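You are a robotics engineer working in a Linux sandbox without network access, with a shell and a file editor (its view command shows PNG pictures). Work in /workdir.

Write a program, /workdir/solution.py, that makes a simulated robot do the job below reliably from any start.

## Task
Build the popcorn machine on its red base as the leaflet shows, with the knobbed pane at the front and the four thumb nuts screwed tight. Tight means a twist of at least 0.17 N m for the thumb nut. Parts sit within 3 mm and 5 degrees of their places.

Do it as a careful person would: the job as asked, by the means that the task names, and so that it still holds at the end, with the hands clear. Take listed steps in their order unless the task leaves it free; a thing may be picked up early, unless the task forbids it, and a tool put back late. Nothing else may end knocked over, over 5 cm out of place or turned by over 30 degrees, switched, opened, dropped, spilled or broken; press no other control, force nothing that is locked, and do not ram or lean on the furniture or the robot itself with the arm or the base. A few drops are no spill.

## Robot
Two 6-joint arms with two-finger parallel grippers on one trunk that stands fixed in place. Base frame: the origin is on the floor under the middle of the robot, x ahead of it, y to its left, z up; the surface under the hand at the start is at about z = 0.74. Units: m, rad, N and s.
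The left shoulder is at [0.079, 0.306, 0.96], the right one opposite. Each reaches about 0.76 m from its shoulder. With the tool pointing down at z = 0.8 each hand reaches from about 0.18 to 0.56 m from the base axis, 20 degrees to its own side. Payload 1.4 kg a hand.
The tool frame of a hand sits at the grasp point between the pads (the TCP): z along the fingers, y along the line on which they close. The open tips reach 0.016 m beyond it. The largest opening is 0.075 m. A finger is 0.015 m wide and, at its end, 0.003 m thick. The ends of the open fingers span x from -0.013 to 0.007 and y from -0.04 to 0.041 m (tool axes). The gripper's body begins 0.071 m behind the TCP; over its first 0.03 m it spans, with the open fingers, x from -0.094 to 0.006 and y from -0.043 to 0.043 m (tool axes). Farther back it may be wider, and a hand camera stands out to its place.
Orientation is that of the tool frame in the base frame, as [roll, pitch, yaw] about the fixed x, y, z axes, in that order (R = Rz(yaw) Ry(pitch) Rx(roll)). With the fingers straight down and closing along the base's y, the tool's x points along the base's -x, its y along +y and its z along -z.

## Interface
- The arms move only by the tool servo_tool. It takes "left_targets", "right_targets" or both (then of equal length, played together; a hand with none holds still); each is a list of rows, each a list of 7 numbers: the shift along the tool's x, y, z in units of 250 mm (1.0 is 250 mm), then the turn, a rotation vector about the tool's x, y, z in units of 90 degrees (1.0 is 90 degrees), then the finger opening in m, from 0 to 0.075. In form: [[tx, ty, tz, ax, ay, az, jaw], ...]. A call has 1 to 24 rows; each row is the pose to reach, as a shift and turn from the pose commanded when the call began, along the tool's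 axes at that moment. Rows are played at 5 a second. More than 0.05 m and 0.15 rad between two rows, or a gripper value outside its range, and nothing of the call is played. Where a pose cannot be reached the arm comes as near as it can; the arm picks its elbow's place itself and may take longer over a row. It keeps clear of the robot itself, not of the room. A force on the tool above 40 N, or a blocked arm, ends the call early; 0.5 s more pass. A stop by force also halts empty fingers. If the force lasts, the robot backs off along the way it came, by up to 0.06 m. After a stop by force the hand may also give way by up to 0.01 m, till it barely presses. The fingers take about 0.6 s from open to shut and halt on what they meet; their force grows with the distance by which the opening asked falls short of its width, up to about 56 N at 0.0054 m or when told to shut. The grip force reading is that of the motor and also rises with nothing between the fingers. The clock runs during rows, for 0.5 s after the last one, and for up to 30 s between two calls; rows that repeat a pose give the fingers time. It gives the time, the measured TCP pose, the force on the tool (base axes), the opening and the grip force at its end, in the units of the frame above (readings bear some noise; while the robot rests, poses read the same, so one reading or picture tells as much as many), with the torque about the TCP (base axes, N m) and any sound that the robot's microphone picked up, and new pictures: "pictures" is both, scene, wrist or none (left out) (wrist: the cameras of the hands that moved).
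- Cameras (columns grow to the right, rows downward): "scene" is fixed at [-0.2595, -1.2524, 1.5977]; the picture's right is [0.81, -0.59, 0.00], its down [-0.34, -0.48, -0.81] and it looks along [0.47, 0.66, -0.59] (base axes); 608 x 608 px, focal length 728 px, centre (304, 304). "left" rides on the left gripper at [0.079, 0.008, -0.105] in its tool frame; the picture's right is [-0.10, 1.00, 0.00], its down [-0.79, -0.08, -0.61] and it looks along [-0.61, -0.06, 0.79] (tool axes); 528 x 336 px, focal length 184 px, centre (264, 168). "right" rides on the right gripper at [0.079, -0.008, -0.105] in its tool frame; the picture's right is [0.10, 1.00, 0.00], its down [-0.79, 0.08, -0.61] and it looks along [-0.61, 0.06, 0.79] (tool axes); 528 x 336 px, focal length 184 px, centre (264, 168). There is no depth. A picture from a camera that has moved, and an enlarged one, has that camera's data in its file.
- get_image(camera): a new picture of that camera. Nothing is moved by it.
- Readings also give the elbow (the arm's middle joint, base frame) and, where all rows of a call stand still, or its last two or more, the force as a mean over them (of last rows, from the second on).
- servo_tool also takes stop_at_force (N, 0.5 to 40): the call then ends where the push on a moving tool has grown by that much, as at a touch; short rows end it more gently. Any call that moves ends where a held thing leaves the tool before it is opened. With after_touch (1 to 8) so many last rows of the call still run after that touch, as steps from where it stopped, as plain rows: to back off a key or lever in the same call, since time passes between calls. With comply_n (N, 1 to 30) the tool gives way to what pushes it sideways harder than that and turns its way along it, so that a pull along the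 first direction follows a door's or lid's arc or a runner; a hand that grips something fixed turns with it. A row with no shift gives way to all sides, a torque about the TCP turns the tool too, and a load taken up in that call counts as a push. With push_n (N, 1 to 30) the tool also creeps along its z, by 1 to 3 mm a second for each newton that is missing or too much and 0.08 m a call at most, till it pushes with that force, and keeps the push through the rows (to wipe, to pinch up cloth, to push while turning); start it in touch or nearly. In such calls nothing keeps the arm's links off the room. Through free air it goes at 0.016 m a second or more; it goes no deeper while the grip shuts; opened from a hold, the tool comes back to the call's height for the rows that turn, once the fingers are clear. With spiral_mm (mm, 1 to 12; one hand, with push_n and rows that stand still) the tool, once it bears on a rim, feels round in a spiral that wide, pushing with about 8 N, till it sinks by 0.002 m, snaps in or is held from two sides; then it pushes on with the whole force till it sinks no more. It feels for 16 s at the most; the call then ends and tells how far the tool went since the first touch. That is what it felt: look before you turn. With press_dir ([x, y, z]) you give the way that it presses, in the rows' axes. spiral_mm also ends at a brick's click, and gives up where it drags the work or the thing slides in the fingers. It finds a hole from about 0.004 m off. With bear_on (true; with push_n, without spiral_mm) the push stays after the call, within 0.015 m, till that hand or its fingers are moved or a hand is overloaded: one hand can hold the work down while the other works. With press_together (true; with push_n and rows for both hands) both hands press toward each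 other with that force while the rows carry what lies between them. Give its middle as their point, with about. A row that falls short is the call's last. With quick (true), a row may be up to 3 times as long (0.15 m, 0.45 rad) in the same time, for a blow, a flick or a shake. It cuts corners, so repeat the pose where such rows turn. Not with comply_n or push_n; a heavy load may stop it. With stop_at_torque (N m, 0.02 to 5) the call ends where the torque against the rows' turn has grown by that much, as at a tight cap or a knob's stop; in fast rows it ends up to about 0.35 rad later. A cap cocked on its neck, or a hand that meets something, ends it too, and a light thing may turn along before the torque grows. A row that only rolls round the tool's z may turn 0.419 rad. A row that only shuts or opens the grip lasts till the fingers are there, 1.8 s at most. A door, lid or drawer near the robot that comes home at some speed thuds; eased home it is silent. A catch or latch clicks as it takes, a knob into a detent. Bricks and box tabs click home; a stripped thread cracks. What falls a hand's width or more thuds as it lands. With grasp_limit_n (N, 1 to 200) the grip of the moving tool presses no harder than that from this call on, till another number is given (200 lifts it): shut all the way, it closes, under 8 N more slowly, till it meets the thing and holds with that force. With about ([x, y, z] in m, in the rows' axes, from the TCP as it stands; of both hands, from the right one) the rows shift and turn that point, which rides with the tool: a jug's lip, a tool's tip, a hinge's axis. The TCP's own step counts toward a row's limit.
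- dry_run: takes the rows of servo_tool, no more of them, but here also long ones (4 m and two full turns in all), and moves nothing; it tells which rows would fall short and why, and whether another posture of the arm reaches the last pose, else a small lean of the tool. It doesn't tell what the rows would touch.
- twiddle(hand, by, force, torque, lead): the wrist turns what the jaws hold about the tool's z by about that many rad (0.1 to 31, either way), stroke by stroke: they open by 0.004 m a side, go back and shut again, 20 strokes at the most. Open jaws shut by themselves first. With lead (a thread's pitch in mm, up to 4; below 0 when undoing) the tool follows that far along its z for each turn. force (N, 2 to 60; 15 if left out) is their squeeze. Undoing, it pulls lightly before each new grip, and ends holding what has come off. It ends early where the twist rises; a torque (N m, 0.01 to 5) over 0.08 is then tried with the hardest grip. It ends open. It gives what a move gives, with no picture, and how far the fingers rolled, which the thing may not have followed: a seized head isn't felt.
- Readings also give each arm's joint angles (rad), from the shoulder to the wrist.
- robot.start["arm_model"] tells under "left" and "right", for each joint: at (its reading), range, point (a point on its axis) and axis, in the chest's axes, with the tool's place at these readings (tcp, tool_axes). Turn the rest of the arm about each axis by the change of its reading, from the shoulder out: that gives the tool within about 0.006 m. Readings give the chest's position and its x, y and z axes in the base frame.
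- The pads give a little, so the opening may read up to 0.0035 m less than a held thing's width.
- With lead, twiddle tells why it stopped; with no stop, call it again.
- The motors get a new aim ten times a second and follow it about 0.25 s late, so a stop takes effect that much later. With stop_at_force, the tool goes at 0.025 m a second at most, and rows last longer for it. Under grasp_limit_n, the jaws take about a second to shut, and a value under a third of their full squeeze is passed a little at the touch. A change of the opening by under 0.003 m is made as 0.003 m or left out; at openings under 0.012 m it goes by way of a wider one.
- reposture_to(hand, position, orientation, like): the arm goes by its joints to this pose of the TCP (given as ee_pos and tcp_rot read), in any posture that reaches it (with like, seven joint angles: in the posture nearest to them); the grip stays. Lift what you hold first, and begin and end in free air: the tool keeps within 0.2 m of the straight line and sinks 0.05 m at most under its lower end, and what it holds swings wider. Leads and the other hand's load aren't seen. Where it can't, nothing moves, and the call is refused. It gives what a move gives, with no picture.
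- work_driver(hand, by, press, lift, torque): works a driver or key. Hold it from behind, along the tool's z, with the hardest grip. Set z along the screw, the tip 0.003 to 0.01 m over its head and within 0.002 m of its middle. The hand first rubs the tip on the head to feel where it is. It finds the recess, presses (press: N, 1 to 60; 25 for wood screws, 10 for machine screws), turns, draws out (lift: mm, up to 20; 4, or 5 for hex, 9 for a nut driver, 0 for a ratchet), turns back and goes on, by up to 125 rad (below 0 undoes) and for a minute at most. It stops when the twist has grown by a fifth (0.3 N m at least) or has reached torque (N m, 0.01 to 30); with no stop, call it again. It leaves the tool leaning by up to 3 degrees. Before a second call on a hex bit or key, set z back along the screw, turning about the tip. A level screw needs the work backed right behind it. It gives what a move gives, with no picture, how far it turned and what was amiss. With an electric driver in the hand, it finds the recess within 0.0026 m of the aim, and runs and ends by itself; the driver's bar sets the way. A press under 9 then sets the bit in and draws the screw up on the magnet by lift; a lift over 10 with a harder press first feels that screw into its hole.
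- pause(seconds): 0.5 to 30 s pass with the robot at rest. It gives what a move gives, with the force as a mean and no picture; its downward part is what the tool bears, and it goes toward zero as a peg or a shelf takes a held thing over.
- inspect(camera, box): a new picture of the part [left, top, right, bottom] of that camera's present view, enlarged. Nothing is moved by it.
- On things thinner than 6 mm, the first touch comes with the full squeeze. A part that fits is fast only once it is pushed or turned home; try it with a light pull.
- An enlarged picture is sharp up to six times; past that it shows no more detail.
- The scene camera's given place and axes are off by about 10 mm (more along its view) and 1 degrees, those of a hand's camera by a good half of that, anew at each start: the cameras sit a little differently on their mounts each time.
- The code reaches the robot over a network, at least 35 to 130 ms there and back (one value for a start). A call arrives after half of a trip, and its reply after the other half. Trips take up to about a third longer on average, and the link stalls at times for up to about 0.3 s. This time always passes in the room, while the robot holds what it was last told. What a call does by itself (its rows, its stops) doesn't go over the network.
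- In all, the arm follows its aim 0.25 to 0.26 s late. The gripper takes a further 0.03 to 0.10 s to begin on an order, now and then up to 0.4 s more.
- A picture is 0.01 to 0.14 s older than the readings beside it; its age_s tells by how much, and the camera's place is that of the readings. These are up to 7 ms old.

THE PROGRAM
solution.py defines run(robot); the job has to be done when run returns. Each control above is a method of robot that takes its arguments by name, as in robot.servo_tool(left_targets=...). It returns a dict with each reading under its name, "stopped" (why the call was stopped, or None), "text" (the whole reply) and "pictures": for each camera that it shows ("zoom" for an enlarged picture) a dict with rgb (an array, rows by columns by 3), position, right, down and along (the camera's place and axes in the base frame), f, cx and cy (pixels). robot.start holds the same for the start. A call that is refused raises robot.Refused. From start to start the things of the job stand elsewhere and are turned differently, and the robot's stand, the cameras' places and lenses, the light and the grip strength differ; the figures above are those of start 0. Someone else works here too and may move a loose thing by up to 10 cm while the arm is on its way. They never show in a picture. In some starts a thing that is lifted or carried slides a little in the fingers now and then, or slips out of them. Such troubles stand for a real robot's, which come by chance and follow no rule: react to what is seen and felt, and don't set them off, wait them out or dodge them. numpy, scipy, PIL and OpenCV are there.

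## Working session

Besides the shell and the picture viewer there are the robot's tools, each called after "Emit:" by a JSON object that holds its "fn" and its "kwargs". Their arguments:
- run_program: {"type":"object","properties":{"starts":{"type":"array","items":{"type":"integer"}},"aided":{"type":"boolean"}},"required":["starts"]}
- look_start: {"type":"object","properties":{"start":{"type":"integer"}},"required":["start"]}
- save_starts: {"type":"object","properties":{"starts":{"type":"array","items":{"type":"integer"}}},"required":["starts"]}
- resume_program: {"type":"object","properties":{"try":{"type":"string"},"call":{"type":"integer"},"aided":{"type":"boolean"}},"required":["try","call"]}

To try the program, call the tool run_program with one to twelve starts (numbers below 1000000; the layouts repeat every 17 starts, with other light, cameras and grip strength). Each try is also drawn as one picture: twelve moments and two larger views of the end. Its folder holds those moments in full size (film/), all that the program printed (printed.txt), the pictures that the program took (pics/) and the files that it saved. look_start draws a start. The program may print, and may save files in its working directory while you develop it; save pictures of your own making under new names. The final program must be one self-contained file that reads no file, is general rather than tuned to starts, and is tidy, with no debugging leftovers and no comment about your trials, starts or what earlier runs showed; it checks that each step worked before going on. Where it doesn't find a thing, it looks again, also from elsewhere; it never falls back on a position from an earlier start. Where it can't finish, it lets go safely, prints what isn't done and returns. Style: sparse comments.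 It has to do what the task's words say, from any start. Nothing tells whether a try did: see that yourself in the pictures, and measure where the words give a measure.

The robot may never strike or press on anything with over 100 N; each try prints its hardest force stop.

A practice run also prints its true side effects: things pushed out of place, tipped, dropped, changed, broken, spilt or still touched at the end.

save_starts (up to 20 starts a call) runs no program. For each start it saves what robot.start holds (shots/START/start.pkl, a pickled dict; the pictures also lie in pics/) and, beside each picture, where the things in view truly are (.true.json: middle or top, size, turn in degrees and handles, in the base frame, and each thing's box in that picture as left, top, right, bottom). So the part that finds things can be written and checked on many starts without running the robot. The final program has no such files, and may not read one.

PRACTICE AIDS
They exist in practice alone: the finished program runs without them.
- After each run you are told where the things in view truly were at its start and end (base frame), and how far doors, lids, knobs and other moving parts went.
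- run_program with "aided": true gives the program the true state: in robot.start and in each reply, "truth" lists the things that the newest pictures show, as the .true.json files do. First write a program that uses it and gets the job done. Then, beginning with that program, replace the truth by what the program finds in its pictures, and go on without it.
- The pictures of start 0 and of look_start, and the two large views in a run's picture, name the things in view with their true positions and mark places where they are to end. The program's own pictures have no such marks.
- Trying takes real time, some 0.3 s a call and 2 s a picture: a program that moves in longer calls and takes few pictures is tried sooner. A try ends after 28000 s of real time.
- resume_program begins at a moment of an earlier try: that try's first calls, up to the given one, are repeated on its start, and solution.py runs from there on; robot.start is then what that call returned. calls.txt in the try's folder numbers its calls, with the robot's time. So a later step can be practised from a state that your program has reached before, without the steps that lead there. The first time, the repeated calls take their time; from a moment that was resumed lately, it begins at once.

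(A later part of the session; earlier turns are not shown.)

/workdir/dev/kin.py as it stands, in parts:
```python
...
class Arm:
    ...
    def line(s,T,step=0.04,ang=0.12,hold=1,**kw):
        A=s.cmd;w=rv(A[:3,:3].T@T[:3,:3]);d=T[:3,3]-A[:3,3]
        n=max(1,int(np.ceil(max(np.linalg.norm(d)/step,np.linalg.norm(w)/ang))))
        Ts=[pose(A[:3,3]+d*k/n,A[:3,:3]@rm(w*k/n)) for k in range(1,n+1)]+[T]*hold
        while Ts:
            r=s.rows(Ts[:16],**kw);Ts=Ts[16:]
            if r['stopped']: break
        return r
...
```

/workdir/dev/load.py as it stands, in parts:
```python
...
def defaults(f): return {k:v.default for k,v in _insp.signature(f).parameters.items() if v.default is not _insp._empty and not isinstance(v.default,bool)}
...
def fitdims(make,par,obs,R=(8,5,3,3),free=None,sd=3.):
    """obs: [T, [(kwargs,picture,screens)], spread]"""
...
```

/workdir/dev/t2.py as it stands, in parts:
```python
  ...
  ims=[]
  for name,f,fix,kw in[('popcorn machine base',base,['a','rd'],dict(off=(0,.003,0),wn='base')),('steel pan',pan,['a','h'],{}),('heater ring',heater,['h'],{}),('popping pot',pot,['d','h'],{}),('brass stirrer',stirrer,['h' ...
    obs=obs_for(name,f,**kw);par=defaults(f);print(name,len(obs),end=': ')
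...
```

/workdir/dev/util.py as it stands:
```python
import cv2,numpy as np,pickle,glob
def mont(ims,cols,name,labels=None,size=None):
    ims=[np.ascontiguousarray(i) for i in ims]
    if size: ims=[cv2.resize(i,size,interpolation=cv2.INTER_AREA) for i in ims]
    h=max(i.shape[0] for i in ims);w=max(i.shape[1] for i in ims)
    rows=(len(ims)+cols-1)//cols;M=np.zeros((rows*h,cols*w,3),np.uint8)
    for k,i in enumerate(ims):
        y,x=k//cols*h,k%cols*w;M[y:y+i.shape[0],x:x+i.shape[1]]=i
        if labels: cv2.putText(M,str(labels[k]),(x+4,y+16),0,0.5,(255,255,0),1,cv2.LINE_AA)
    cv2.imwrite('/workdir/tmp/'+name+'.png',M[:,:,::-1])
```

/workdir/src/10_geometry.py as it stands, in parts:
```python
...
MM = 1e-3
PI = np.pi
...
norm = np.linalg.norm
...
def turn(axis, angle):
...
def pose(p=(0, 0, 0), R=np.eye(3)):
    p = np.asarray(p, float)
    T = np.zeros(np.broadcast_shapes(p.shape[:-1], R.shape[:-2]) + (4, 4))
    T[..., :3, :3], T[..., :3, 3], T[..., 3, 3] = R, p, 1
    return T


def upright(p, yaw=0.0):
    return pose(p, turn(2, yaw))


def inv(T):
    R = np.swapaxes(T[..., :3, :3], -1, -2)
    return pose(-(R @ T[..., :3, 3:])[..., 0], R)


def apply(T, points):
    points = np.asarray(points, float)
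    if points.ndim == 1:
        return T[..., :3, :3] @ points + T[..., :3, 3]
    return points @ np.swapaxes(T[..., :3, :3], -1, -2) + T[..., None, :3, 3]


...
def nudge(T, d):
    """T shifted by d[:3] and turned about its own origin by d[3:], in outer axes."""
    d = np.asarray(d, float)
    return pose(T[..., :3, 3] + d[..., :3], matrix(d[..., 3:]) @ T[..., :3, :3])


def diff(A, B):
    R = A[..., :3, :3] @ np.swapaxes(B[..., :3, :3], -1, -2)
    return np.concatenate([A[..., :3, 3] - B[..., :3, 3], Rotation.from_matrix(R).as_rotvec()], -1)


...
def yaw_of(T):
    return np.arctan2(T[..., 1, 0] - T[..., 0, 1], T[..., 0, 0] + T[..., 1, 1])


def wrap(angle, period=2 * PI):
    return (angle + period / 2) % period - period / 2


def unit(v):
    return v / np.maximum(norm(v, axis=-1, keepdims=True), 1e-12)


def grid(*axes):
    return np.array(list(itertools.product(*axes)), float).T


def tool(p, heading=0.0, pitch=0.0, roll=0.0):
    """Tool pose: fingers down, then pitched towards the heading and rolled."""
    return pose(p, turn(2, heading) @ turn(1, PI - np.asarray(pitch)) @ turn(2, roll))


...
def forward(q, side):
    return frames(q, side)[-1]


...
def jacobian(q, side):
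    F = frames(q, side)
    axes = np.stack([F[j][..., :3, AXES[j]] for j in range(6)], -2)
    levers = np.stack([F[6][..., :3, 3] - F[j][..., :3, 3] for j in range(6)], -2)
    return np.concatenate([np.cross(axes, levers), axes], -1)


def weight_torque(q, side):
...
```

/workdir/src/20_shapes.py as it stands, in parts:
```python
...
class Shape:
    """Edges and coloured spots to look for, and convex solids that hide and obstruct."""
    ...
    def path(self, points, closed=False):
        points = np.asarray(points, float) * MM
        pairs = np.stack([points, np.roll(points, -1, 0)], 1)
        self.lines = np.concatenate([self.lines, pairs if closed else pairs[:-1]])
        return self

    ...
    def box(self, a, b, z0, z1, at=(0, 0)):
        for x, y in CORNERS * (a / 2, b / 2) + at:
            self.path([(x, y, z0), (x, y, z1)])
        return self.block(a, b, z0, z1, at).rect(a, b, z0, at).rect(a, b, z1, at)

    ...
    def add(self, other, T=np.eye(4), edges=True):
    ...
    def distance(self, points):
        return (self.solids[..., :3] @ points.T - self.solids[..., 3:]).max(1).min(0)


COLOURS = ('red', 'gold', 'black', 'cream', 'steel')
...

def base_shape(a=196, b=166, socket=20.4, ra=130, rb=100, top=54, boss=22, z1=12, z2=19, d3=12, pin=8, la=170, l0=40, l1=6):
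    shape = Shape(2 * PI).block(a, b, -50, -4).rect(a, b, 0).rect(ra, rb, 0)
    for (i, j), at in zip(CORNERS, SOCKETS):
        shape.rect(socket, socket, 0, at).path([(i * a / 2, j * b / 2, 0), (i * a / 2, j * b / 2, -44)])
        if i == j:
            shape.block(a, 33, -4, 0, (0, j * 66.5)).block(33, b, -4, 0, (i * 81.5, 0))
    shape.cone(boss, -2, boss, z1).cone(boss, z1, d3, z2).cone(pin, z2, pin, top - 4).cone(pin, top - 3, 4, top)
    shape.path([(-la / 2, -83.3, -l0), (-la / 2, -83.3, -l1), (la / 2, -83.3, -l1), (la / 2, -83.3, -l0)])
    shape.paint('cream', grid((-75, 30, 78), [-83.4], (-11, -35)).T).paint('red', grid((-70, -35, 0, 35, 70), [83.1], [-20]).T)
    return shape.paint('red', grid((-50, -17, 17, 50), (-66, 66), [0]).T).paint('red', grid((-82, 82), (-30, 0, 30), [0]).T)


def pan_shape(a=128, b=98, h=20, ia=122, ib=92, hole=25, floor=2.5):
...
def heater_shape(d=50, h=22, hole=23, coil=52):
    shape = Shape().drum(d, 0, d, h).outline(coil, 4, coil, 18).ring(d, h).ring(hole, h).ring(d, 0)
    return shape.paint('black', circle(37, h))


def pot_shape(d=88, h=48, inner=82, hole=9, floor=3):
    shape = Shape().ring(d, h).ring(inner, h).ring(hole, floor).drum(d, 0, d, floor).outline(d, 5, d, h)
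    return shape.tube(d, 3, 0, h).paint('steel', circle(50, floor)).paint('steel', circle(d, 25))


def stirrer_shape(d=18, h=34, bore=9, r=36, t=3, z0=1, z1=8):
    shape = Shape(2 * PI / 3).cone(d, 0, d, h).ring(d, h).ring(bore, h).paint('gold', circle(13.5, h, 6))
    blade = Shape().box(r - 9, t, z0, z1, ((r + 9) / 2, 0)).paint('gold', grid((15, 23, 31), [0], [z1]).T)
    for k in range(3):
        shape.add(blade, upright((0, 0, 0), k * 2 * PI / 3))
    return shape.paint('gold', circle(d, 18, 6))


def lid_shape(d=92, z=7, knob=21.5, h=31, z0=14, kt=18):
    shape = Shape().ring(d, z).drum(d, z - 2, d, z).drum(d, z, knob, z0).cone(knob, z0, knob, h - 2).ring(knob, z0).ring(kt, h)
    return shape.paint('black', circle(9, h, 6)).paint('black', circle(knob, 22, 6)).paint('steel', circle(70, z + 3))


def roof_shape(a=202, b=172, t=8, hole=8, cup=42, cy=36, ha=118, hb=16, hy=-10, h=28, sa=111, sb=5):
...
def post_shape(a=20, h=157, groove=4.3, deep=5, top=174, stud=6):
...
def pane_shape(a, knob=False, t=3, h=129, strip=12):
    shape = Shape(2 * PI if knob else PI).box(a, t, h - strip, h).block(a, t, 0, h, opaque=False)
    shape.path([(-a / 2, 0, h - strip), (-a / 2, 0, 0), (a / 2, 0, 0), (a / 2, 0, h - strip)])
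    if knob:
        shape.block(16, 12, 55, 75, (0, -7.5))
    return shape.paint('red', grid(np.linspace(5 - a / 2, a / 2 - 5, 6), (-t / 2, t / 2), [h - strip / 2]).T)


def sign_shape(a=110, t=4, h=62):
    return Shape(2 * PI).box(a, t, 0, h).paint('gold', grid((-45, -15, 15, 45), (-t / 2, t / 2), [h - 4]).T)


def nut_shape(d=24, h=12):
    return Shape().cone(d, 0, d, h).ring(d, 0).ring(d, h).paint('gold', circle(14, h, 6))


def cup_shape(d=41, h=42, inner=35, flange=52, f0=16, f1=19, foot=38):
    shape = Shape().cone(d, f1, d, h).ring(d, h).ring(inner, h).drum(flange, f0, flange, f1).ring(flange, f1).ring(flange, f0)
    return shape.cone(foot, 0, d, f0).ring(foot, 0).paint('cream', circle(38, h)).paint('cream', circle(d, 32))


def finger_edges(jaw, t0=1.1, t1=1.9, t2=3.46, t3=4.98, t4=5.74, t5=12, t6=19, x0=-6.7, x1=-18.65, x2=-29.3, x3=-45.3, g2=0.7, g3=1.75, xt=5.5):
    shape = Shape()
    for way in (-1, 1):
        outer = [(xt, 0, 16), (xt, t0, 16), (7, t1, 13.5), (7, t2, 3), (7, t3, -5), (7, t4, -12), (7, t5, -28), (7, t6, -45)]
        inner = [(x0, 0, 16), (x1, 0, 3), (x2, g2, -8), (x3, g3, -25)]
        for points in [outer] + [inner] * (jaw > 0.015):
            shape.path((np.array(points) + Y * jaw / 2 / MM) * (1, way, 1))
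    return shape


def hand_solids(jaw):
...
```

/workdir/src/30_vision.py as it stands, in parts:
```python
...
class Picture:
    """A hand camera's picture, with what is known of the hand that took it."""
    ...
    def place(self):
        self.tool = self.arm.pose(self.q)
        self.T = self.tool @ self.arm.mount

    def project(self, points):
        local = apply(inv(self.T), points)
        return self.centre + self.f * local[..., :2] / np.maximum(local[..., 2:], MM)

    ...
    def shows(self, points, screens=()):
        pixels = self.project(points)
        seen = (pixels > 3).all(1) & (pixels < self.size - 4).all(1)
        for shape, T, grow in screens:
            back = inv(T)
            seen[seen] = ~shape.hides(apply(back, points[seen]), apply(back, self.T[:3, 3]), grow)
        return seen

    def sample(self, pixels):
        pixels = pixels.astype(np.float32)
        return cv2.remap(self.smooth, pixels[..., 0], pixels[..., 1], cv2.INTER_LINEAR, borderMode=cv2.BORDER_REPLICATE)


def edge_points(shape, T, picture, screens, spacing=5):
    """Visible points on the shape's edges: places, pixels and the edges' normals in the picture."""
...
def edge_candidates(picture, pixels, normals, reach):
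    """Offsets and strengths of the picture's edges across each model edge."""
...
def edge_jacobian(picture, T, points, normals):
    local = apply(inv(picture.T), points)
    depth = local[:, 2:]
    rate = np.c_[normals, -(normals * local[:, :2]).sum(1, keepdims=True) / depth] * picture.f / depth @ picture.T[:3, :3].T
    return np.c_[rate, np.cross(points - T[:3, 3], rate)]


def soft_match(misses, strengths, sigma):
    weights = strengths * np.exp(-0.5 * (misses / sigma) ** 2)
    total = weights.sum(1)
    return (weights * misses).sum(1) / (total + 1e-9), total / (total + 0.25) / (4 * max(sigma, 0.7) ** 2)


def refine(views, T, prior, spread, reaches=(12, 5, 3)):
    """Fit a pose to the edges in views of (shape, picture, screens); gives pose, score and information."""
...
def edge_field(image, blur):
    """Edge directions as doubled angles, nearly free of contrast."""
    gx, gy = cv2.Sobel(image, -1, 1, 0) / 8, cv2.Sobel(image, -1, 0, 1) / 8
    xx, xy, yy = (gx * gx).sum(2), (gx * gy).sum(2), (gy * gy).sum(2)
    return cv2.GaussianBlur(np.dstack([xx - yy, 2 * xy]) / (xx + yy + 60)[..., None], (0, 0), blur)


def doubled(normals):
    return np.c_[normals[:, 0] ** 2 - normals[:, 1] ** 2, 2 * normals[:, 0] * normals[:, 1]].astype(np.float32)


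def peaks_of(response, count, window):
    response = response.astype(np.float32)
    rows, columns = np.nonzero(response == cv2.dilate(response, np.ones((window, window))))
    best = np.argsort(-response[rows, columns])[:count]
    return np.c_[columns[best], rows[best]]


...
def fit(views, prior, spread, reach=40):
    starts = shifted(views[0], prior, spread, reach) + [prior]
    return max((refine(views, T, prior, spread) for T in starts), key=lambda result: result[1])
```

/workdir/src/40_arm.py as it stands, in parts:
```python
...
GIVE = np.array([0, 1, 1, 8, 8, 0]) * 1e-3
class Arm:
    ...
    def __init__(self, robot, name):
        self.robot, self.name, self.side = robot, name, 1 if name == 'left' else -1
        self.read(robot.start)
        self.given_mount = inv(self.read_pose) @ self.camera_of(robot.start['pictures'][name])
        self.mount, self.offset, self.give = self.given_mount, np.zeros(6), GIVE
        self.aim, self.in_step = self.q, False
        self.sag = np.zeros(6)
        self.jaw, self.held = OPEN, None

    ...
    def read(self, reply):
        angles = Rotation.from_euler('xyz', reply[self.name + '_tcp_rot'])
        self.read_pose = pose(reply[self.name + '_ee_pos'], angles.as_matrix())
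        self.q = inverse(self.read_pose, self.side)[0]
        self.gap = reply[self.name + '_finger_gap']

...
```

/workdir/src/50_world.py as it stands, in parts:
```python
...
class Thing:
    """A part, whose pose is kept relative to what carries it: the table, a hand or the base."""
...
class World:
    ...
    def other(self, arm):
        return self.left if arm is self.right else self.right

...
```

```bash
cd /workdir; cat > dev/data.py <<'E'
from load import *
import glob,os
class FakeRobot:
    def __init__(s,k): s.start=pickle.load(open('/workdir/shots/%d/start.pkl'%k,'rb'))
def pic(d,w):
    a=getattr(w,d['arm']);a.q=d['q'];a.gap=d['jaw'];p=Picture(d,a);p.aim=d.get('aim');return p
def sets():
    for f in sorted(glob.glob('/workdir/runs/01[123]_start*/data.pkl')):
        k=int(f.split('start')[1].split('/')[0]);D=pickle.load(open(f,'rb'));w=World(FakeRobot(k%17))
        for a in(w.left,w.right): a.mount=a.given_mount=D['mount'][a.name]
        D['survey']=[pic(p,w) for pair in D['survey'] for p in pair]
        for key in('base','fingers'): D[key]=[pic(p,w) for p in D[key]]
        yield k,w,D
def true_pose(D,name,i=0):
    t=[t for t in D['truth'] if t['name']==name][i];return upright((*t['centre'][:2],t['foot_top_z'][0]),np.radians(t['yaw']))
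E
cat > src/60_survey.py <<'E'
# ---------------------------------------------------------------- calibration

def hand_screen(picture):
    return [(hand_solids(picture.jaw), picture.tool, 0.003)]


def whitener(covariance):
    return np.linalg.inv(np.linalg.cholesky(covariance))


def find_mount(pictures):
    """The camera's place on the hand, from pictures of the shut and the open fingers."""
    tool_pose = pictures[0].tool
    for picture in pictures:
        picture.T = picture.arm.given_mount
    views = [(finger_edges(picture.jaw), picture, ()) for picture in pictures]
    T, score, _ = fit(views, np.eye(4), [0.007] * 3 + [0.012] * 3, 70)
    return (inv(T) @ pictures[0].T, score)


def solve_arms(arms, mounts, sightings, base, table):
    """Joint errors and camera mounts that make all sightings of the base agree; gives its pose and the misfits."""
    terms = []
    for picture, T, information in sightings:
        J = jacobian(picture.q, picture.arm.side)
        J[:, :3] += np.cross(J[:, 3:], T[:3, 3] - picture.tool[:3, 3])
        covariance = 4 * np.linalg.inv(information) + J.T @ J * 0.001 ** 2 + np.eye(6) * 0.0001 ** 2
        terms.append((inv(picture.T) @ T, whitener(covariance)))
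    seen, weights = map(np.array, zip(*terms))
    q = np.array([picture.q for picture, _, _ in sightings])
    owner = np.array([arms.index(picture.arm) for picture, _, _ in sightings])
    level = upright((*base[:2, 3], table + BASE_TOP), yaw_of(base))

    def misfits(x):
        out = np.zeros((len(q), 6))
        for k, (arm, (offset, mount, give)) in enumerate(zip(arms, x[6:].reshape(-1, 3, 6))):
            arm.offset, arm.mount, arm.give = offset, nudge(arm.given_mount, mount), GIVE + give
            mine = owner == k
            if mine.any():
                out[mine] = diff(arm.pose(q[mine]) @ arm.mount @ seen[mine], nudge(level, x[:6]))
        return (weights @ out[..., None])[..., 0]

    def residuals(x):
        out = misfits(x)
        out = [(out / np.sqrt(1 + (out ** 2).sum(1, keepdims=True) / 40)).ravel(), x / spread]
        for arm in arms:
            if arm in mounts:
                out.append(diff(inv(arm.mount @ inv(mounts[arm])), np.eye(4)) / ([0.0004] * 3 + [0.004] * 3))
        return np.concatenate(out)

    spread = np.r_[0.1, 0.1, 0.002, 3e-4, 3e-4, 0.5, ([0.03] * 6 + [0.006] * 3 + [0.01] * 3 + list(GIVE * 0.5 + 1e-5)) * len(arms)]
    x = least_squares(residuals, np.zeros(len(spread)), x_scale=spread, max_nfev=30).x
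    return nudge(level, x[:6]), norm(misfits(x), axis=1)


BASE_TOP = 0.05


E
cat > dev/t9.py <<'E'
from data import *
import time
B=base_shape();out={}
for k,w,D in sets():
    t0=time.time();arms=[w.left,w.right];mounts={}
    for a in arms:
        mounts[a],sc=find_mount([p for p in D['fingers'] if p.arm is a]);a.mount=mounts[a];print(k,a.name,'fingers %.2f'%sc,diff(mounts[a],a.given_mount)*1000)
    base=true_pose(D,'popcorn machine base')@pose((0,.003,.05))
    for spread,reach in(([.02]*3+[.04]*3,90),([.004]*3+[.01]*3,20)):
        S=[];scs=[]
        for p in D['base']:
            p.place();T,sc,H=fit([(B,p,hand_screen(p))],base,spread,reach);scs.append(sc)
            if sc>.5: S.append((p,T,H))
        base,mis=solve_arms(arms,{},S,base,.74)
    print('  ',np.array(scs).round(2),'\n  ',mis.round(1),diff(base,true_pose(D,'popcorn machine base')@pose((0,.003,.05)))*1000,'%.1fs'%(time.time()-t0))
    for a in arms: print('  ',a.name,'off',(a.offset*1000).round(1),'give',(a.give*1000).round(1),'finger frame',(diff(a.mount@inv(mounts[a]),np.eye(4))*1000).round(1))
    out[k]=(base,[(a.offset,a.mount,a.give) for a in arms],[(D['base'].index(p),inv(p.T)@T) for p,T,H in S])
pickle.dump(out,open('../tmp/cal2.pkl','wb'))
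E
cd dev; python t9.py
```

```text
0 left fingers 0.92 [ 3.194 -3.292 -6.299  1.133 11.731  4.216]
0 right fingers 0.88 [-3.898  0.689  3.656  8.054 27.114  5.024]
   [0.85 0.91 0.88 0.91 0.93 0.91 0.89 0.84 0.85 0.91 0.78 0.78 0.79 0.79 0.81 0.74 0.81 0.86 0.88 0.81] 
   [1.4 2.6 1.5 1.7 1.7 2.  0.9 1.1 2.2 1.1 3.  1.8 1.3 3.6 2.4 2.9 2.3 1.8 1.4 3.4] [  3.808  -7.534  -1.674  -0.037   0.07  -17.288] 4.2s
   left off [-16.5   5.7 -16.2 -26.5 -30.2 -47. ] give [-0.   0.7  1.   8.2  6.8 -0. ] finger frame [  0.4  -1.2  -0.2   3.7 -22.4  -7.7]
   right off [ -2.6 -11.8   6.4 -28.1  26.1 -28.9] give [-0.   1.1  1.   2.8  1.7  0. ] finger frame [  2.1  -0.1  -3.3  -2.7 -26.4  -8.2]
1 left fingers 0.90 [ 0.035 -2.52   7.011 -6.98  11.649 -1.014]
1 right fingers 0.83 [-9.899 -1.466  9.168  5.151 32.565 10.717]
   [0.84 0.9  0.87 0.89 0.89 0.86 0.89 0.85 0.92 0.89 0.76 0.75 0.88 0.88 0.91 0.9  0.91 0.88 0.82 0.79] 
   [1.3 0.8 2.5 1.6 1.2 1.5 1.1 1.2 0.8 1.2 4.  1.7 2.  1.7 2.4 1.6 2.2 0.9 1.1 1. ] [-1.37   1.782 -1.59  -0.024  0.097 11.041] 5.0s
   left off [  2.6  -6.4   1.8  12.1 -13.9 -10. ] give [0.  0.8 1.  4.3 4.7 0. ] finger frame [  0.8  -0.   -0.6   1.7 -27.8   0.9]
   right off [ 20.3 -15.1   9.8 -19.3  32.1 -18.9] give [-0.   1.   1.   3.8  4.9  0. ] finger frame [  0.8  -0.2  -1.9  -3.8 -28.2 -11.7]
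10 left fingers 0.89 [-0.584 -0.158 -4.72   4.359 24.971 -2.126]
10 right fingers 0.89 [-3.886  7.738  1.821  4.275 18.878 -2.934]
   [0.86 0.85 0.8  0.81 0.9  0.81 0.9  0.86 0.77 0.92 0.78 0.87 0.77 0.83 0.78 0.78 0.76 0.84 0.83 0.82] 
   [2.  0.9 1.4 1.5 1.  0.6 0.7 1.5 1.4 1.4 2.2 1.8 1.6 1.7 2.1 1.6 1.2 3.8 5.1 1.5] [-3.599 -7.224 -1.845 -0.049  0.134 -5.13 ] 4.5s
   left off [  2.9 -10.1   1.5  -5.3  35.4   7.2] give [-0.   0.8  1.   6.6  6.5 -0. ] finger frame [  0.9  -0.1   1.3   2.3 -20.2   2.8]
   right off [ -0.2 -15.7  15.3   6.4  46.3  22.2] give [0.  1.1 1.  4.7 3.2 0. ] finger frame [  1.4   0.5  -2.5  -1.7 -25.2   2.5]
13 left fingers 0.87 [ -1.822   5.144   1.564 -12.023  30.449 -15.537]
13 right fingers 0.89 [-1.195  1.788 -5.584 -1.114 30.504  7.718]
   [0.92 0.92 0.91 0.88 0.88 0.92 0.91 0.92 0.86 0.89 0.84 0.85 0.84 0.87 0.91 0.87 0.88 0.79 0.8  0.86] 
   [1.6 1.5 3.1 0.6 3.1 1.3 1.5 1.2 1.9 1.  1.3 1.5 0.6 2.3 1.2 1.9 1.8 1.7 1.8 0.7] [ 2.1    3.938 -1.491  0.031  0.092 -3.79 ] 3.9s
   left off [  4.4  -6.4  -2.5  -1.8 -10.6  10.4] give [-0.   0.8  1.   6.3  6.  -0. ] finger frame [  0.5   0.1  -0.9   4.2 -24.2  14.5]
   right off [-15.6 -13.7   2.2  -6.9 -39.6  27. ] give [0.  0.9 1.  6.9 3.6 0. ] finger frame [  0.8   0.5   1.3  -3.  -20.7  -5.2]
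16 left fingers 0.89 [  1.596  -0.086   3.585  -2.513  21.311 -13.229]
16 right fingers 0.59 [-8.289 11.693  3.12  12.663 19.087 19.421]
   [0.95 0.94 0.88 0.91 0.84 0.91 0.9  0.95 0.94 0.9  0.86 0.86 0.88 0.89 0.86 0.89 0.81 0.89 0.76 0.85] 
   [2.  2.3 2.4 0.9 5.1 2.  2.6 1.7 1.3 1.4 3.8 1.6 1.6 5.2 1.6 2.1 2.1 1.3 2.7 0.9] [  4.055  -8.108  -0.983  -0.016   0.167 -20.545] 5.3s
   left off [  6.3  -7.3  -7.3 -31.6  46.1  -5.2] give [-0.   1.   1.   7.6  3.7 -0. ] finger frame [  1.5   0.3   0.2   3.2 -22.2  12.2]
   right off [-37.8 -10.9   8.3   9.6 -28.4  26.6] give [0.  0.9 1.  3.7 2.8 0. ] finger frame [ -2.   -0.5   2.9  -9.1 -10.7 -19.3]
7 left fingers 0.88 [-9.683 -3.388  3.645 -8.558 18.585 -2.027]
7 right fingers 0.88 [  6.669  -1.028 -10.033  10.743  14.298   5.351]
   [0.89 0.9  0.95 0.9  0.85 0.88 0.84 0.89 0.81 0.9  0.89 0.89 0.88 0.86 0.82 0.84 0.78 0.84 0.81 0.87] 
   [1.1 1.4 1.5 1.  1.2 2.8 1.9 1.  1.2 2.2 2.7 1.1 1.2 3.  1.6 1.6 1.4 2.  1.4 1.2] [ -6.794 -10.8    -2.111  -0.006   0.045 -26.819] 4.0s
   left off [-43.3  -4.5 -10.3  -9.6 -73.8 -26.9] give [-0.   0.7  1.   7.4  8.1 -0. ] finger frame [  0.6   0.    1.5   3.3 -22.5   0. ]
   right off [-10.3 -12.1   7.5  25.9  32.4  21.6] give [-0.   0.9  1.   5.9  2.1  0. ] finger frame [  1.7  -0.6  -0.3  -5.  -25.   -2.5]
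```

```bash
cd /workdir/dev; cat > t10.py <<'E'
from data import *
from scipy.sparse import lil_matrix
C=pickle.load(open('../tmp/cal2.pkl','rb'));B=base_shape();S=[]
for k,w,D in sets():
    base,cal,seen=C[k];tb=true_pose(D,'popcorn machine base')@pose((0,.003,.05))
    for a,c in zip((w.left,w.right),cal):
        a.offset,a.mount,a.give=c
        I=[(D['base'][i],T) for i,T in seen if D['base'][i].arm is a];W=[]
        for p,T in I:
            p.place();H=refine([(B,p,hand_screen(p))],p.T@T,base,[.01]*6,(3,))[2]
            J=jacobian(p.q,a.side);J[:,:3]+=np.cross(J[:,3:],base[:3,3]-p.tool[:3,3])
            W.append(whitener(4*np.linalg.inv(H)+J.T@J*.0007**2+np.eye(6)*1e-8))
        S.append(dict(k=k,side=a.side,tb=tb,q=np.array([p.q for p,T in I]),aim=np.array([p.aim for p,T in I]),seen=np.array([T for p,T in I]),m=a.given_mount,W=np.array(W)))
for s in S: s['g']=weight_torque(s['q'],s['side'])
n=len(S)
def res(x,mode,full=False):
    G=x[:30].reshape(5,6);r=[];E=[]
    for i,s in enumerate(S):
        y=x[30+18*i:48+18*i];b=x[30+18*n+6*(i//2):][:6]
        q=s['q']+y[:6]+G[0]*s['g']+G[1]*np.tanh(s['g']/.05)+G[2]*np.tanh((s['aim']-s['q'])/.002)
        e=diff(nudge(np.eye(4),y[12:18]*mode)@forward(q,s['side'])@nudge(s['m'],y[6:12])@s['seen'],nudge(s['tb']@pose(G[3,:3]),b))
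        E.append(e);r.append((s['W']@e[...,None]).ravel())
    if full: return np.concatenate(E),np.concatenate(r)
    return np.concatenate(r+[x/sp])
sp=np.r_[[.01]*6,[.01]*6,[.005]*6,[.0001,.002,.003,1e-6,1e-6,1e-6],[1e-6]*6,([.03]*6+[.006]*3+[.01]*3+[.005]*3+[.005]*3)*n,[.0004,.0004,.0001,1e-4,1e-4,.005]*(n//2)]
for mode in(0,1):
    x=least_squares(res,np.zeros(len(sp)),args=(mode,),x_scale=sp,max_nfev=6).x;E,r=res(x,mode,True)
    print('mode',mode,'rms',np.sqrt((E**2).mean(0))*1000,'chi',np.sqrt((r**2).mean()));print(x[:24].reshape(4,6)*1000)
    print((x[30:30+18*n].reshape(n,18)*1000).round(1)[:,:12+6*mode])
E
python t10.py
```

```text
mode 0 rms [0.656 0.504 0.851 4.24  5.474 1.953] chi 0.9603112396144872
[[ 0.     0.573  1.757  0.527 -4.049  0.   ]
 [-0.    -1.064 -4.143  1.53   1.563 -0.   ]
 [-1.924 -0.326 -0.092 -0.195  0.379 -1.39 ]
 [ 0.271  0.367  0.113 -0.     0.     0.   ]]
[[-13.4   8.5  -9.6 -21.3 -30.3 -53.7   8.1  -4.9 -11.7   3.9 -15.2  -4.1]
 [ 13.4  -7.2   3.9 -25.2  25.9 -24.4   0.9   0.    0.7   6.6   1.7  -2.7]
 [  2.7   3.9  -7.5  12.5 -12.8  -6.5   2.8  -2.1   7.   -5.3 -15.    0.1]
 [ 15.1  -6.7   6.2 -20.6  31.6 -20.   -7.1  -2.6   7.    1.3   6.   -1.2]
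 [ 15.9  -2.6   3.2  -6.1  36.8   9.3   3.    0.5  -6.2   7.3   3.4   0.9]
 [  8.8  -1.6  -8.   15.6  46.4  22.3  -0.7   8.9   3.8   4.   -4.7  -0.5]
 [ -0.2   0.3  -5.9  -1.3  -9.7   8.2   0.2   6.8   1.   -8.5   7.3  -1.4]
 [-20.4  -7.2   6.8  -8.9 -40.4  24.7   2.    1.6  -7.1  -4.2   9.9   2.2]
 [ 14.6   0.9   2.4 -33.   48.1  -9.6   7.1   1.4  -1.    0.2  -5.1  -1.4]
 [-23.9   0.1  -1.4  11.7 -29.3  27.5  -8.4   8.9   6.    3.5   6.6   0.2]
 [-27.8   2.2 -12.8  -5.  -74.9 -28.5  -5.8  -3.4   1.6  -5.8  -4.9  -2.1]
 [  7.1  -0.2 -14.7  31.6  33.6  21.9  10.1  -2.2  -4.8   7.2  -8.8   2.9]]
mode 1 rms [0.427 0.469 0.372 1.933 2.111 1.296] chi 0.5203257182266494
[[ 0.     0.514  1.528  0.423 -1.973  0.   ]
 [ 0.    -0.354 -0.862  1.762  1.485 -0.   ]
 [-1.889 -0.495 -0.129 -0.083  0.408 -1.032]
 [ 0.006 -1.071  0.436 -0.    -0.     0.   ]]
[[ -1.7   9.2 -13.9 -22.6 -25.6 -51.3   6.7  -4.2  -9.3   5.3 -12.2  -4.1  -3.    0.9  -2.    2.9  -7.7   0.9]
 [  9.8   2.7   2.8 -32.5  25.7 -32.    0.   -0.6   2.3   4.8   4.1  -3.3   0.7   2.3   2.3   1.   -6.5   0.6]
 [  1.6   0.   -4.   12.6 -11.3  -7.    3.4  -1.8   6.2  -4.3 -16.4  -0.1   5.4   3.9  -0.9   3.9  -2.7  -1.3]
 [  9.4  -6.1   3.4 -21.8  31.1 -20.9  -7.1  -2.8   8.3   0.5   6.   -1.2  -0.6   0.2   0.7  -2.7  -0.8   0.1]
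 [ 14.6  -3.6   0.3  -7.4  39.1   4.5   2.7   0.6  -4.7   7.9   3.8   0.3   4.7   9.3  -1.7   7.   -6.7  -0.4]
 [  6.9  -7.1   9.9   4.7  45.5  22.6  -0.4   8.3   0.6   2.3  -5.2  -0.3   4.4   0.6   0.7  -2.3  -2.1   1.5]
 [  4.6  -0.7  -2.8  -4.3  -7.4   6.7   1.1   7.3   1.2  -7.2   5.1  -1.7   1.6   1.3   0.1   6.2  -3.8  -0.3]
 [-15.9  -2.5   3.3 -12.2 -41.4  27.    1.8   1.3  -5.3  -5.   10.1   2.5   2.3  -8.3   0.2  -4.2  -4.4  -0.2]
 [ 20.1   6.8  -7.7 -36.5  50.1 -13.8   5.3   1.6   3.2   1.3  -0.9  -2.    1.    9.4  -2.    7.9 -11.7   0.8]
 [-15.7   4.    8.2   0.8 -31.1  31.4  -8.4   8.8   5.8   3.    6.6   0.7   6.8  -6.8   1.3  -5.2  -7.8   1.2]
 [-14.1  -1.7 -13.8  -3.  -70.9 -25.8  -5.7  -2.9   1.3  -4.6  -5.   -2.   -2.5  -1.8  -1.8   4.5  -2.1   0.2]
 [  6.   -4.2   6.5  23.1  31.8  17.3  11.   -2.8  -9.9   5.5 -10.3   2.6   8.3   1.    1.9  -0.2  -1.2   2.7]]
```

```bash
cd /workdir/dev; cat > t11.py <<'E'
from data import *
C=pickle.load(open('../tmp/cal2.pkl','rb'));B=base_shape();obs=[]
for k,w,D in sets():
    base,cal,seen=C[k]
    for a,c in zip((w.left,w.right),cal):
        a.offset,a.mount,a.give=c;Hs=np.zeros((4,4));gs=np.zeros(4)
        for i,T in seen:
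            p=D['base'][i]
            if p.arm is not a: continue
            p.place();T=p.T@T
            if a is w.right: obs.append([T,[({},p,hand_screen(p))],[.01]*3+[.02]*3])
            pts,px,nr=edge_points(B,T,p,hand_screen(p),3);c_,q=edge_candidates(p,px,nr,4);u=(px-p.centre)/p.f
            J=np.c_[edge_jacobian(p,T,pts,nr),((px-p.centre)*nr).sum(1),((px-p.centre)*nr).sum(1)*(u**2).sum(1),nr*p.f/184]
            r,wt=soft_match(c_,q,.8);H=J.T@(J*wt[:,None]);g=J.T@(wt*r);K=H[6:,:6]@np.linalg.inv(H[:6,:6])
            Hs+=H[6:,6:]-K@H[:6,6:];gs+=g[6:]-K@g[:6]
        print(k,a.name,w.left.robot.start['pictures'][a.name]['f'],'df,k1,cx,cy',np.linalg.solve(Hs,gs),np.sqrt(np.diag(np.linalg.inv(Hs))))
par=defaults(base_shape);fitdims(base_shape,par,obs[::2],(3,3))
E
python t11.py
```

```text
0 left 183.7 df,k1,cx,cy [ 0.009 -0.018 -0.483  4.496] [0.004 0.006 0.477 1.262]
0 right 183.7 df,k1,cx,cy [ 0.001 -0.009 -0.041  1.735] [0.003 0.005 0.324 1.065]
1 left 183.7 df,k1,cx,cy [-0.003 -0.01  -0.194  1.449] [0.003 0.005 0.354 1.131]
1 right 183.7 df,k1,cx,cy [-0.003 -0.008  0.13   0.946] [0.003 0.004 0.305 0.993]
10 left 183.7 df,k1,cx,cy [-0.001 -0.008  0.097  1.305] [0.004 0.005 0.366 1.13 ]
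10 right 183.7 df,k1,cx,cy [-0.002 -0.007  0.416  0.826] [0.003 0.005 0.306 1.137]
13 left 183.7 df,k1,cx,cy [-0.009 -0.017  0.256  1.954] [0.004 0.006 0.428 1.302]
13 right 183.7 df,k1,cx,cy [-0.004 -0.015  0.439  2.195] [0.004 0.006 0.388 1.144]
16 left 183.7 df,k1,cx,cy [-0.004 -0.007  0.177  0.567] [0.004 0.005 0.359 1.042]
16 right 183.7 df,k1,cx,cy [ 0.001 -0.006  0.041  0.924] [0.004 0.005 0.363 1.095]
7 left 183.7 df,k1,cx,cy [ 0.002 -0.004 -0.061  0.778] [0.003 0.005 0.351 1.088]
7 right 183.7 df,k1,cx,cy [-0.001 -0.008  0.034  1.377] [0.004 0.006 0.363 1.258]
a=196.12(0.08), b=166.23(0.07), socket=20.29(0.05), ra=130.26(0.08), rb=100.42(0.07), top=54.66(0.41), boss=21.53(0.21), z1=12.33(0.72), z2=19.58(1.86), d3=12.42(2.40), pin=7.63(0.14), la=170.88(0.22), l0=40.00(3.00), l1=5.13(0.10)
```

```bash
cd /workdir; sed -i 's/ra=130, rb=100, top=54, boss=22, z1=12, z2=19, d3=12, pin=8, la=170, l0=40, l1=6/ra=130.3, rb=100.3, top=54.5, boss=21.7, z1=12.3, z2=19.5, d3=12, pin=7.8, la=170.9, l0=40, l1=5.1/' src/20_shapes.py
cd dev; cat >> data.py <<'E'
def calibrated():
    C=pickle.load(open('/workdir/tmp/cal2.pkl','rb'))
    for k,w,D in sets():
        base,cal,seen=C[k]
        for a,c in zip((w.left,w.right),cal): a.offset,a.mount,a.give=c
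        for p in D['survey']+D['base']: p.place()
        w.table=base[2,3]-.05;D['B']=base
        M=base@inv(true_pose(D,'popcorn machine base')@pose((0,.003,.05)));D['M']=M
        yield k,w,D
SH={'popcorn machine base':None,'steel pan':pan_shape(),'heater ring':heater_shape(),'popping pot':pot_shape(),'brass stirrer':stirrer_shape(),'popping pot lid':lid_shape(),'machine roof':roof_shape(),'corner post':post_shape(),'wide pane':pane_shape(148),'popcorn sign':sign_shape()}
E
cat > t12.py <<'E'
from data import *
ims=[]
for k,w,D in calibrated():
    x,y=np.meshgrid(np.arange(.85,.15,-.0025),np.arange(.55,-.8,-.0025),indexing='ij');P=np.stack([x,y,0*x+w.table+.01],-1)
    acc=0;ws=0;line=[]
    for a in(w.left,w.right):
        pics=[p for p in D['survey'] if p.arm is a];G=grid(np.arange(.3,.7,.01),np.arange(-.6,.4,.01),[.74]).T
        c=np.concatenate([p.sample(p.project(G[p.shows(G,hand_screen(p))])[None])[0] for p in pics if p.shows(G,hand_screen(p)).any()])
        g=np.median(c[np.ptp(c,axis=1)<.35*c.max(1)],0);line.append(g)
        for p in pics:
            uv=p.project(P);ok=(uv>2).all(-1)&(uv<p.size-3).all(-1);wt=ok/norm(P-p.T[:3,3],axis=-1)**12
            acc=acc+p.sample(uv)/g*100*wt[...,None];ws=ws+wt
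    print(k,line);ims.append(np.uint8((acc/(ws[...,None]+1e-9)).clip(0,255)))
mont(ims,3,'a')
E
python t12.py
```

```text
0 [array([99.512, 89.871, 77.925], dtype=float32), array([98.736, 88.642, 75.697], dtype=float32)]
1 [array([90.046, 80.541, 66.649], dtype=float32), array([97.699, 86.348, 71.244], dtype=float32)]
10 [array([112.504,  98.622,  84.688], dtype=float32), array([110.205,  97.717,  83.504], dtype=float32)]
13 [array([111.734,  99.848,  90.695], dtype=float32), array([103.44 ,  99.173,  93.136], dtype=float32)]
16 [array([75.314, 68.644, 63.334], dtype=float32), array([119.184, 109.   ,  98.572], dtype=float32)]
7 [array([98.845, 90.166, 82.458], dtype=float32), array([99.647, 91.643, 82.662], dtype=float32)]
```

View /workdir/tmp/a.png

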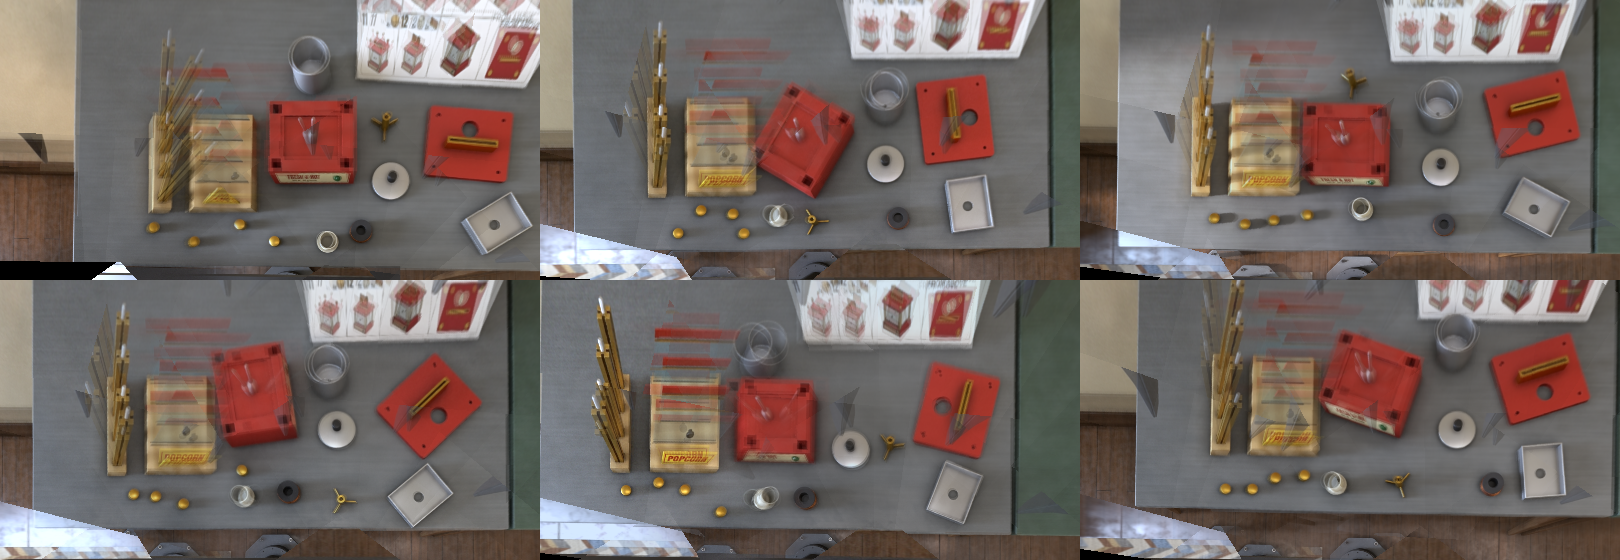

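```bash
cd /workdir; python - <<'E'
s=open('src/20_shapes.py').read()
s=s.replace('''def finger_edges(''','''def pane_rack(a=170, b=245, h=24, y=100):
    return Shape(2 * PI).box(a, b, 0, h, (0, y))


def post_rack(a=42, b=232, h=24, y=0):
    return Shape(PI).box(a, b, 0, h, (0, y))


def finger_edges(''')
s=s.replace('''            shape.path((np.array(points) + Y * jaw / 2 / MM) * (1, way, 1))
''','''            shape.path(((np.array(points) + Y * jaw / 2 / MM) * (1, way, 1)) @ turn(1, 0.0235) + (1.0, 0, -0.3))
''')
open('src/20_shapes.py','w').write(s)
s=open('src/30_vision.py').read()
s+='''def colour_scores(picture, pixels):
    """How much the pixels look like each of COLOURS, judged against the table's grey."""
    r, g, b = np.moveaxis(np.log(picture.sample(pixels) / picture.arm.grey + 0.03), -1, 0)

    def over(value, width=0.07):
        return 0.5 + 0.5 * np.tanh(value / width / 2)

    plain = over(0.3 - abs(r - g)) * over(0.38 - abs(g - b))
    return np.stack([over(r - g - 0.6), over(g - b - 0.5) * over(0.65 - r + g), over(-0.3 - np.maximum(r, g)),
                     over(g - 0.1) * over(0.3 - r + g) * over(0.6 - g + b), plain], -1)


def colour_match(view, T):
    shape, picture, screens = view
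    points = apply(T, shape.spots[:, :3])
    seen = picture.shows(points, [(shape, T, -0.7 * MM), *screens])
    if not seen.any():
        return 0.5
    scores = colour_scores(picture, picture.project(points[seen])[None])[0]
    kinds = shape.spots[seen, 3].astype(int)
    return np.mean([scores[kinds == kind, kind].mean() for kind in set(kinds)])


'''
open('src/30_vision.py','w').write(s)
E
cat > src/62_search.py <<'E'
# ---------------------------------------------------------------- finding things on the table

CELL = 0.0025
AREA = np.array([(0.16, -0.84), (0.86, 0.54)])
LYING = np.array([0.01, 0.01, 0.0015, 0.006, 0.006, 0.15])


def table_grey(pictures, table):
    points = grid(np.arange(0.3, 0.7, 0.01), np.arange(-0.6, 0.4, 0.01), [table]).T
    colours = np.concatenate([p.sample(p.project(points)[None])[0][p.shows(points, hand_screen(p))] for p in pictures])
    return np.median(colours[np.ptp(colours, axis=1) < 0.35 * colours.max(1)], 0)


class Survey:
    """Pictures of the table, seen as maps of edges and colours at any height."""

    def __init__(self, world, pictures):
        self.world, self.pictures, self.maps = world, pictures, {}
        self.cells = np.stack(np.meshgrid(*(np.arange(*span, CELL) for span in AREA.T), indexing='ij'), -1)

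    def map(self, level):
        if level not in self.maps:
            points = np.dstack([self.cells, np.full(self.cells.shape[:2], self.world.table + level)])
            total, weights = 0, 1e-6
            for picture in self.pictures:
                coarse = points[::4, ::4]
                seen = picture.shows(coarse.reshape(-1, 3), hand_screen(picture)).reshape(coarse.shape[:2])
                seen = cv2.resize(cv2.erode(np.uint8(seen), np.ones((2, 2))), points.shape[1::-1], interpolation=cv2.INTER_NEAREST)
                pixels = picture.project(points)
                weight = np.float32(seen / norm(points - picture.T[:3, 3], axis=-1) ** 4)[..., None]
                total = total + weight * np.dstack([edge_field(picture.sample(pixels), 1), colour_scores(picture, pixels)])
                weights = weights + weight
            self.maps[level] = np.float32(total / weights)
        return self.maps[level]

    def propose(self, shape, level, count):
        """Upright poses at which the shape's edges and colours at that level fit the map best."""
        lines = shape.lines[(abs(shape.lines[..., 2] - level) < 0.0035).all(1)]
        lengths = norm(lines[:, 1] - lines[:, 0], axis=1)
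        index = np.repeat(np.arange(len(lines)), 1 + (lengths / CELL).astype(int))
        share = (np.arange(len(index)) - np.searchsorted(index, index) + 0.5) / np.bincount(index)[index]
        points = lines[index, 0] + share[:, None] * (lines[index, 1] - lines[index, 0])
        spots = shape.spots[abs(shape.spots[:, 2] - level) < 0.022]
        radius = norm(np.r_[points, spots[:, :3]][:, :2], axis=1).max()
        half, layers = int(radius / CELL) + 2, self.map(level)
        best, best_yaw = np.full(layers.shape[:2], -1.0), np.zeros(layers.shape[:2])
        for yaw in np.arange(0, shape.period + 1e-6, min(0.2, 0.009 / radius)):
            R, kernel = turn(2, yaw), np.zeros((2 * half + 1, 2 * half + 1, layers.shape[2]), np.float32)
            along = unit(lines[index, 1] - lines[index, 0]) @ R.T
            i, j = (np.round((points @ R.T)[:, :2] / CELL).astype(int) + half).T
            np.add.at(kernel[..., :2], (i, j), doubled(along * (1, -1, 0)) * 2 / len(points))
            i, j = (np.round((spots[:, :3] @ R.T)[:, :2] / CELL).astype(int) + half).T
            np.add.at(kernel, (i, j, 2 + spots[:, 3].astype(int)), 1 / len(spots))
            response = sum(cv2.filter2D(layers[..., k], -1, kernel[..., k], borderType=cv2.BORDER_CONSTANT)
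                           for k in range(layers.shape[2]) if kernel[..., k].any())
            best_yaw[response > best] = yaw
            best = np.maximum(best, response)
        return [upright((*self.cells[i, j], self.world.table), best_yaw[i, j]) for j, i in peaks_of(best, count, 9)]

    def judge(self, shape, T, thing=None, spread=LYING, count=3):
        """The pose fitted in the pictures that show the place best, and how well it looks there."""
        points, ranked = apply(T, shape.hull[::max(1, len(shape.hull) // 40)]), []
        for picture in self.pictures:
            if picture.shows(points).mean() > 0.4:
                screens = self.world.screens(picture, thing)
                ranked.append((picture.shows(points, screens).mean() ** 2 / norm(picture.T[:3, 3] - T[:3, 3]), picture, screens))
        results = []
        for worth, picture, screens in sorted(ranked, key=lambda item: -item[0])[:count]:
            view = (shape, picture, screens)
            fitted, score, _ = fit([view], T, spread, 12)
            results.append((score * colour_match(view, fitted), worth, fitted))
        if not results:
            return 0.0, T
        score = np.average([r[0] for r in results], weights=[r[1] + 1e-6 for r in results])
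        return score, max(results, key=lambda r: r[0] * r[1])[2]

    def find(self, shape, level, thing=None, count=6, floor=0.0):
        """Places where the shape may stand, the likeliest first, as (score, pose)."""
        found = []
        for T in self.propose(Shape(shape.period).add(shape, pose(floor * Z)), level, count * 3):
            middle = apply(T, [(0, 0, 0.008)])
            if len(found) < count and all(other.distance(middle)[0] > 0.004 for other in self.world.things if other is not thing):
                turns = (0, PI) if shape.period == 2 * PI else (0,)
                found.append(max((self.judge(shape, T @ upright(floor * Z, a), thing) for a in turns), key=lambda r: r[0]))
        return sorted(found, key=lambda r: -r[0])


E
sed -i 's/        self.jaw, self.held = OPEN, None/        self.jaw, self.held, self.grey = OPEN, None, np.full(3, 95.0)/' src/40_arm.py
cat > dev/t13.py <<'E'
from data import *
import time
PANES=[(sign_shape(),(0,0,.013)),(pane_shape(148,True),(0,.05,.005)),(pane_shape(118),(0,.1,.005)),(pane_shape(118),(0,.15,.005)),(pane_shape(148),(0,.2,.005))]
PR=pane_rack();[PR.add(s,pose(p)) for s,p in PANES]
QR=post_rack();[QR.add(post_shape(),pose((0,y,.006))) for y in(-.09,-.03,.03,.09)]
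L=[('popcorn machine base',base_shape(),.05,.05),('popcorn sign',PR,.134,0),('corner post',QR,.163,0),('machine roof',roof_shape(),.008,0),('steel pan',pan_shape(),.02,0),('popping pot',pot_shape(),.048,0),('popping pot lid',lid_shape(),.007,0),('heater ring',heater_shape(),.022,0),('cup',cup_shape(),.042,0),('brass stirrer',stirrer_shape(),.008,0),('nut',nut_shape(),.012,0)]
out={}
for k,w,D in calibrated():
    for a in(w.left,w.right):
        a.grey=table_grey([p for p in D['survey'] if p.arm is a],w.table);a.q=np.array([1.0*a.side,-.5,1,1,0,0])
    S=Survey(w,D['survey']);print('start',k);out[k]=[]
    for name,sh,lev,floor in L:
        t0=time.time();F=S.find(sh,lev,floor=floor,count=8 if name=='nut' else 4);e=''
        if name not in('cup','nut'): d=diff(F[0][1],D['M']@true_pose(D,name));e=(d[:2]*1000).round(),round(np.degrees(wrap(d[5],sh.period or 1e-9)))
        print('  %-22s'%name,np.array([f[0] for f in F]).round(2),e,'%.1fs'%(time.time()-t0))
        for f in F[:4 if name=='nut' else 1]: w.things.append(Thing(name,sh,f[1]));out[k].append((name,f[1]))
pickle.dump(out,open('../tmp/found.pkl','wb'))
E
cd dev; python t13.py 2>&1 | head -50
```

```text
start 0
  popcorn machine base   [0.8  0.53 0.44 0.32] (array([ 5., -1.]), 180) 4.9s
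  popcorn sign           [0.59 0.3  0.18 0.13] (array([-1.,  0.]), 0) 5.8s
  corner post            [0.35 0.21 0.13 0.08] (array([91.,  4.]), 0) 2.7s
  machine roof           [0.82 0.12 0.09 0.08] (array([ 1., -4.]), 0) 5.2s
  steel pan              [0.74 0.36 0.35 0.28] (array([ 3., -2.]), 1) 1.9s
Traceback (most recent call last):
  File "/workdir/dev/t13.py", line 13, in <module>
    t0=time.time();F=S.find(sh,lev,floor=floor,count=8 if name=='nut' else 4);e=''
                     ~~~~~~^^^^^^^^^^^^^^^^^^^^^^^^^^^^^^^^^^^^^^^^^^^^^^^^^^
  File "/workdir/src/62_search.py", line 80, in find
    for T in self.propose(Shape(shape.period).add(shape, pose(floor * Z)), level, count * 3):
             ~~~~~~~~~~~~^^^^^^^^^^^^^^^^^^^^^^^^^^^^^^^^^^^^^^^^^^^^^^^^^^^^^^^^^^^^^^^^^^^
  File "/workdir/src/62_search.py", line 53, in propose
    np.add.at(kernel, (i, j, 2 + spots[:, 3].astype(int)), 1 / len(spots))
                                                           ~~^~~~~~~~~~~~
ZeroDivisionError: division by zero
```

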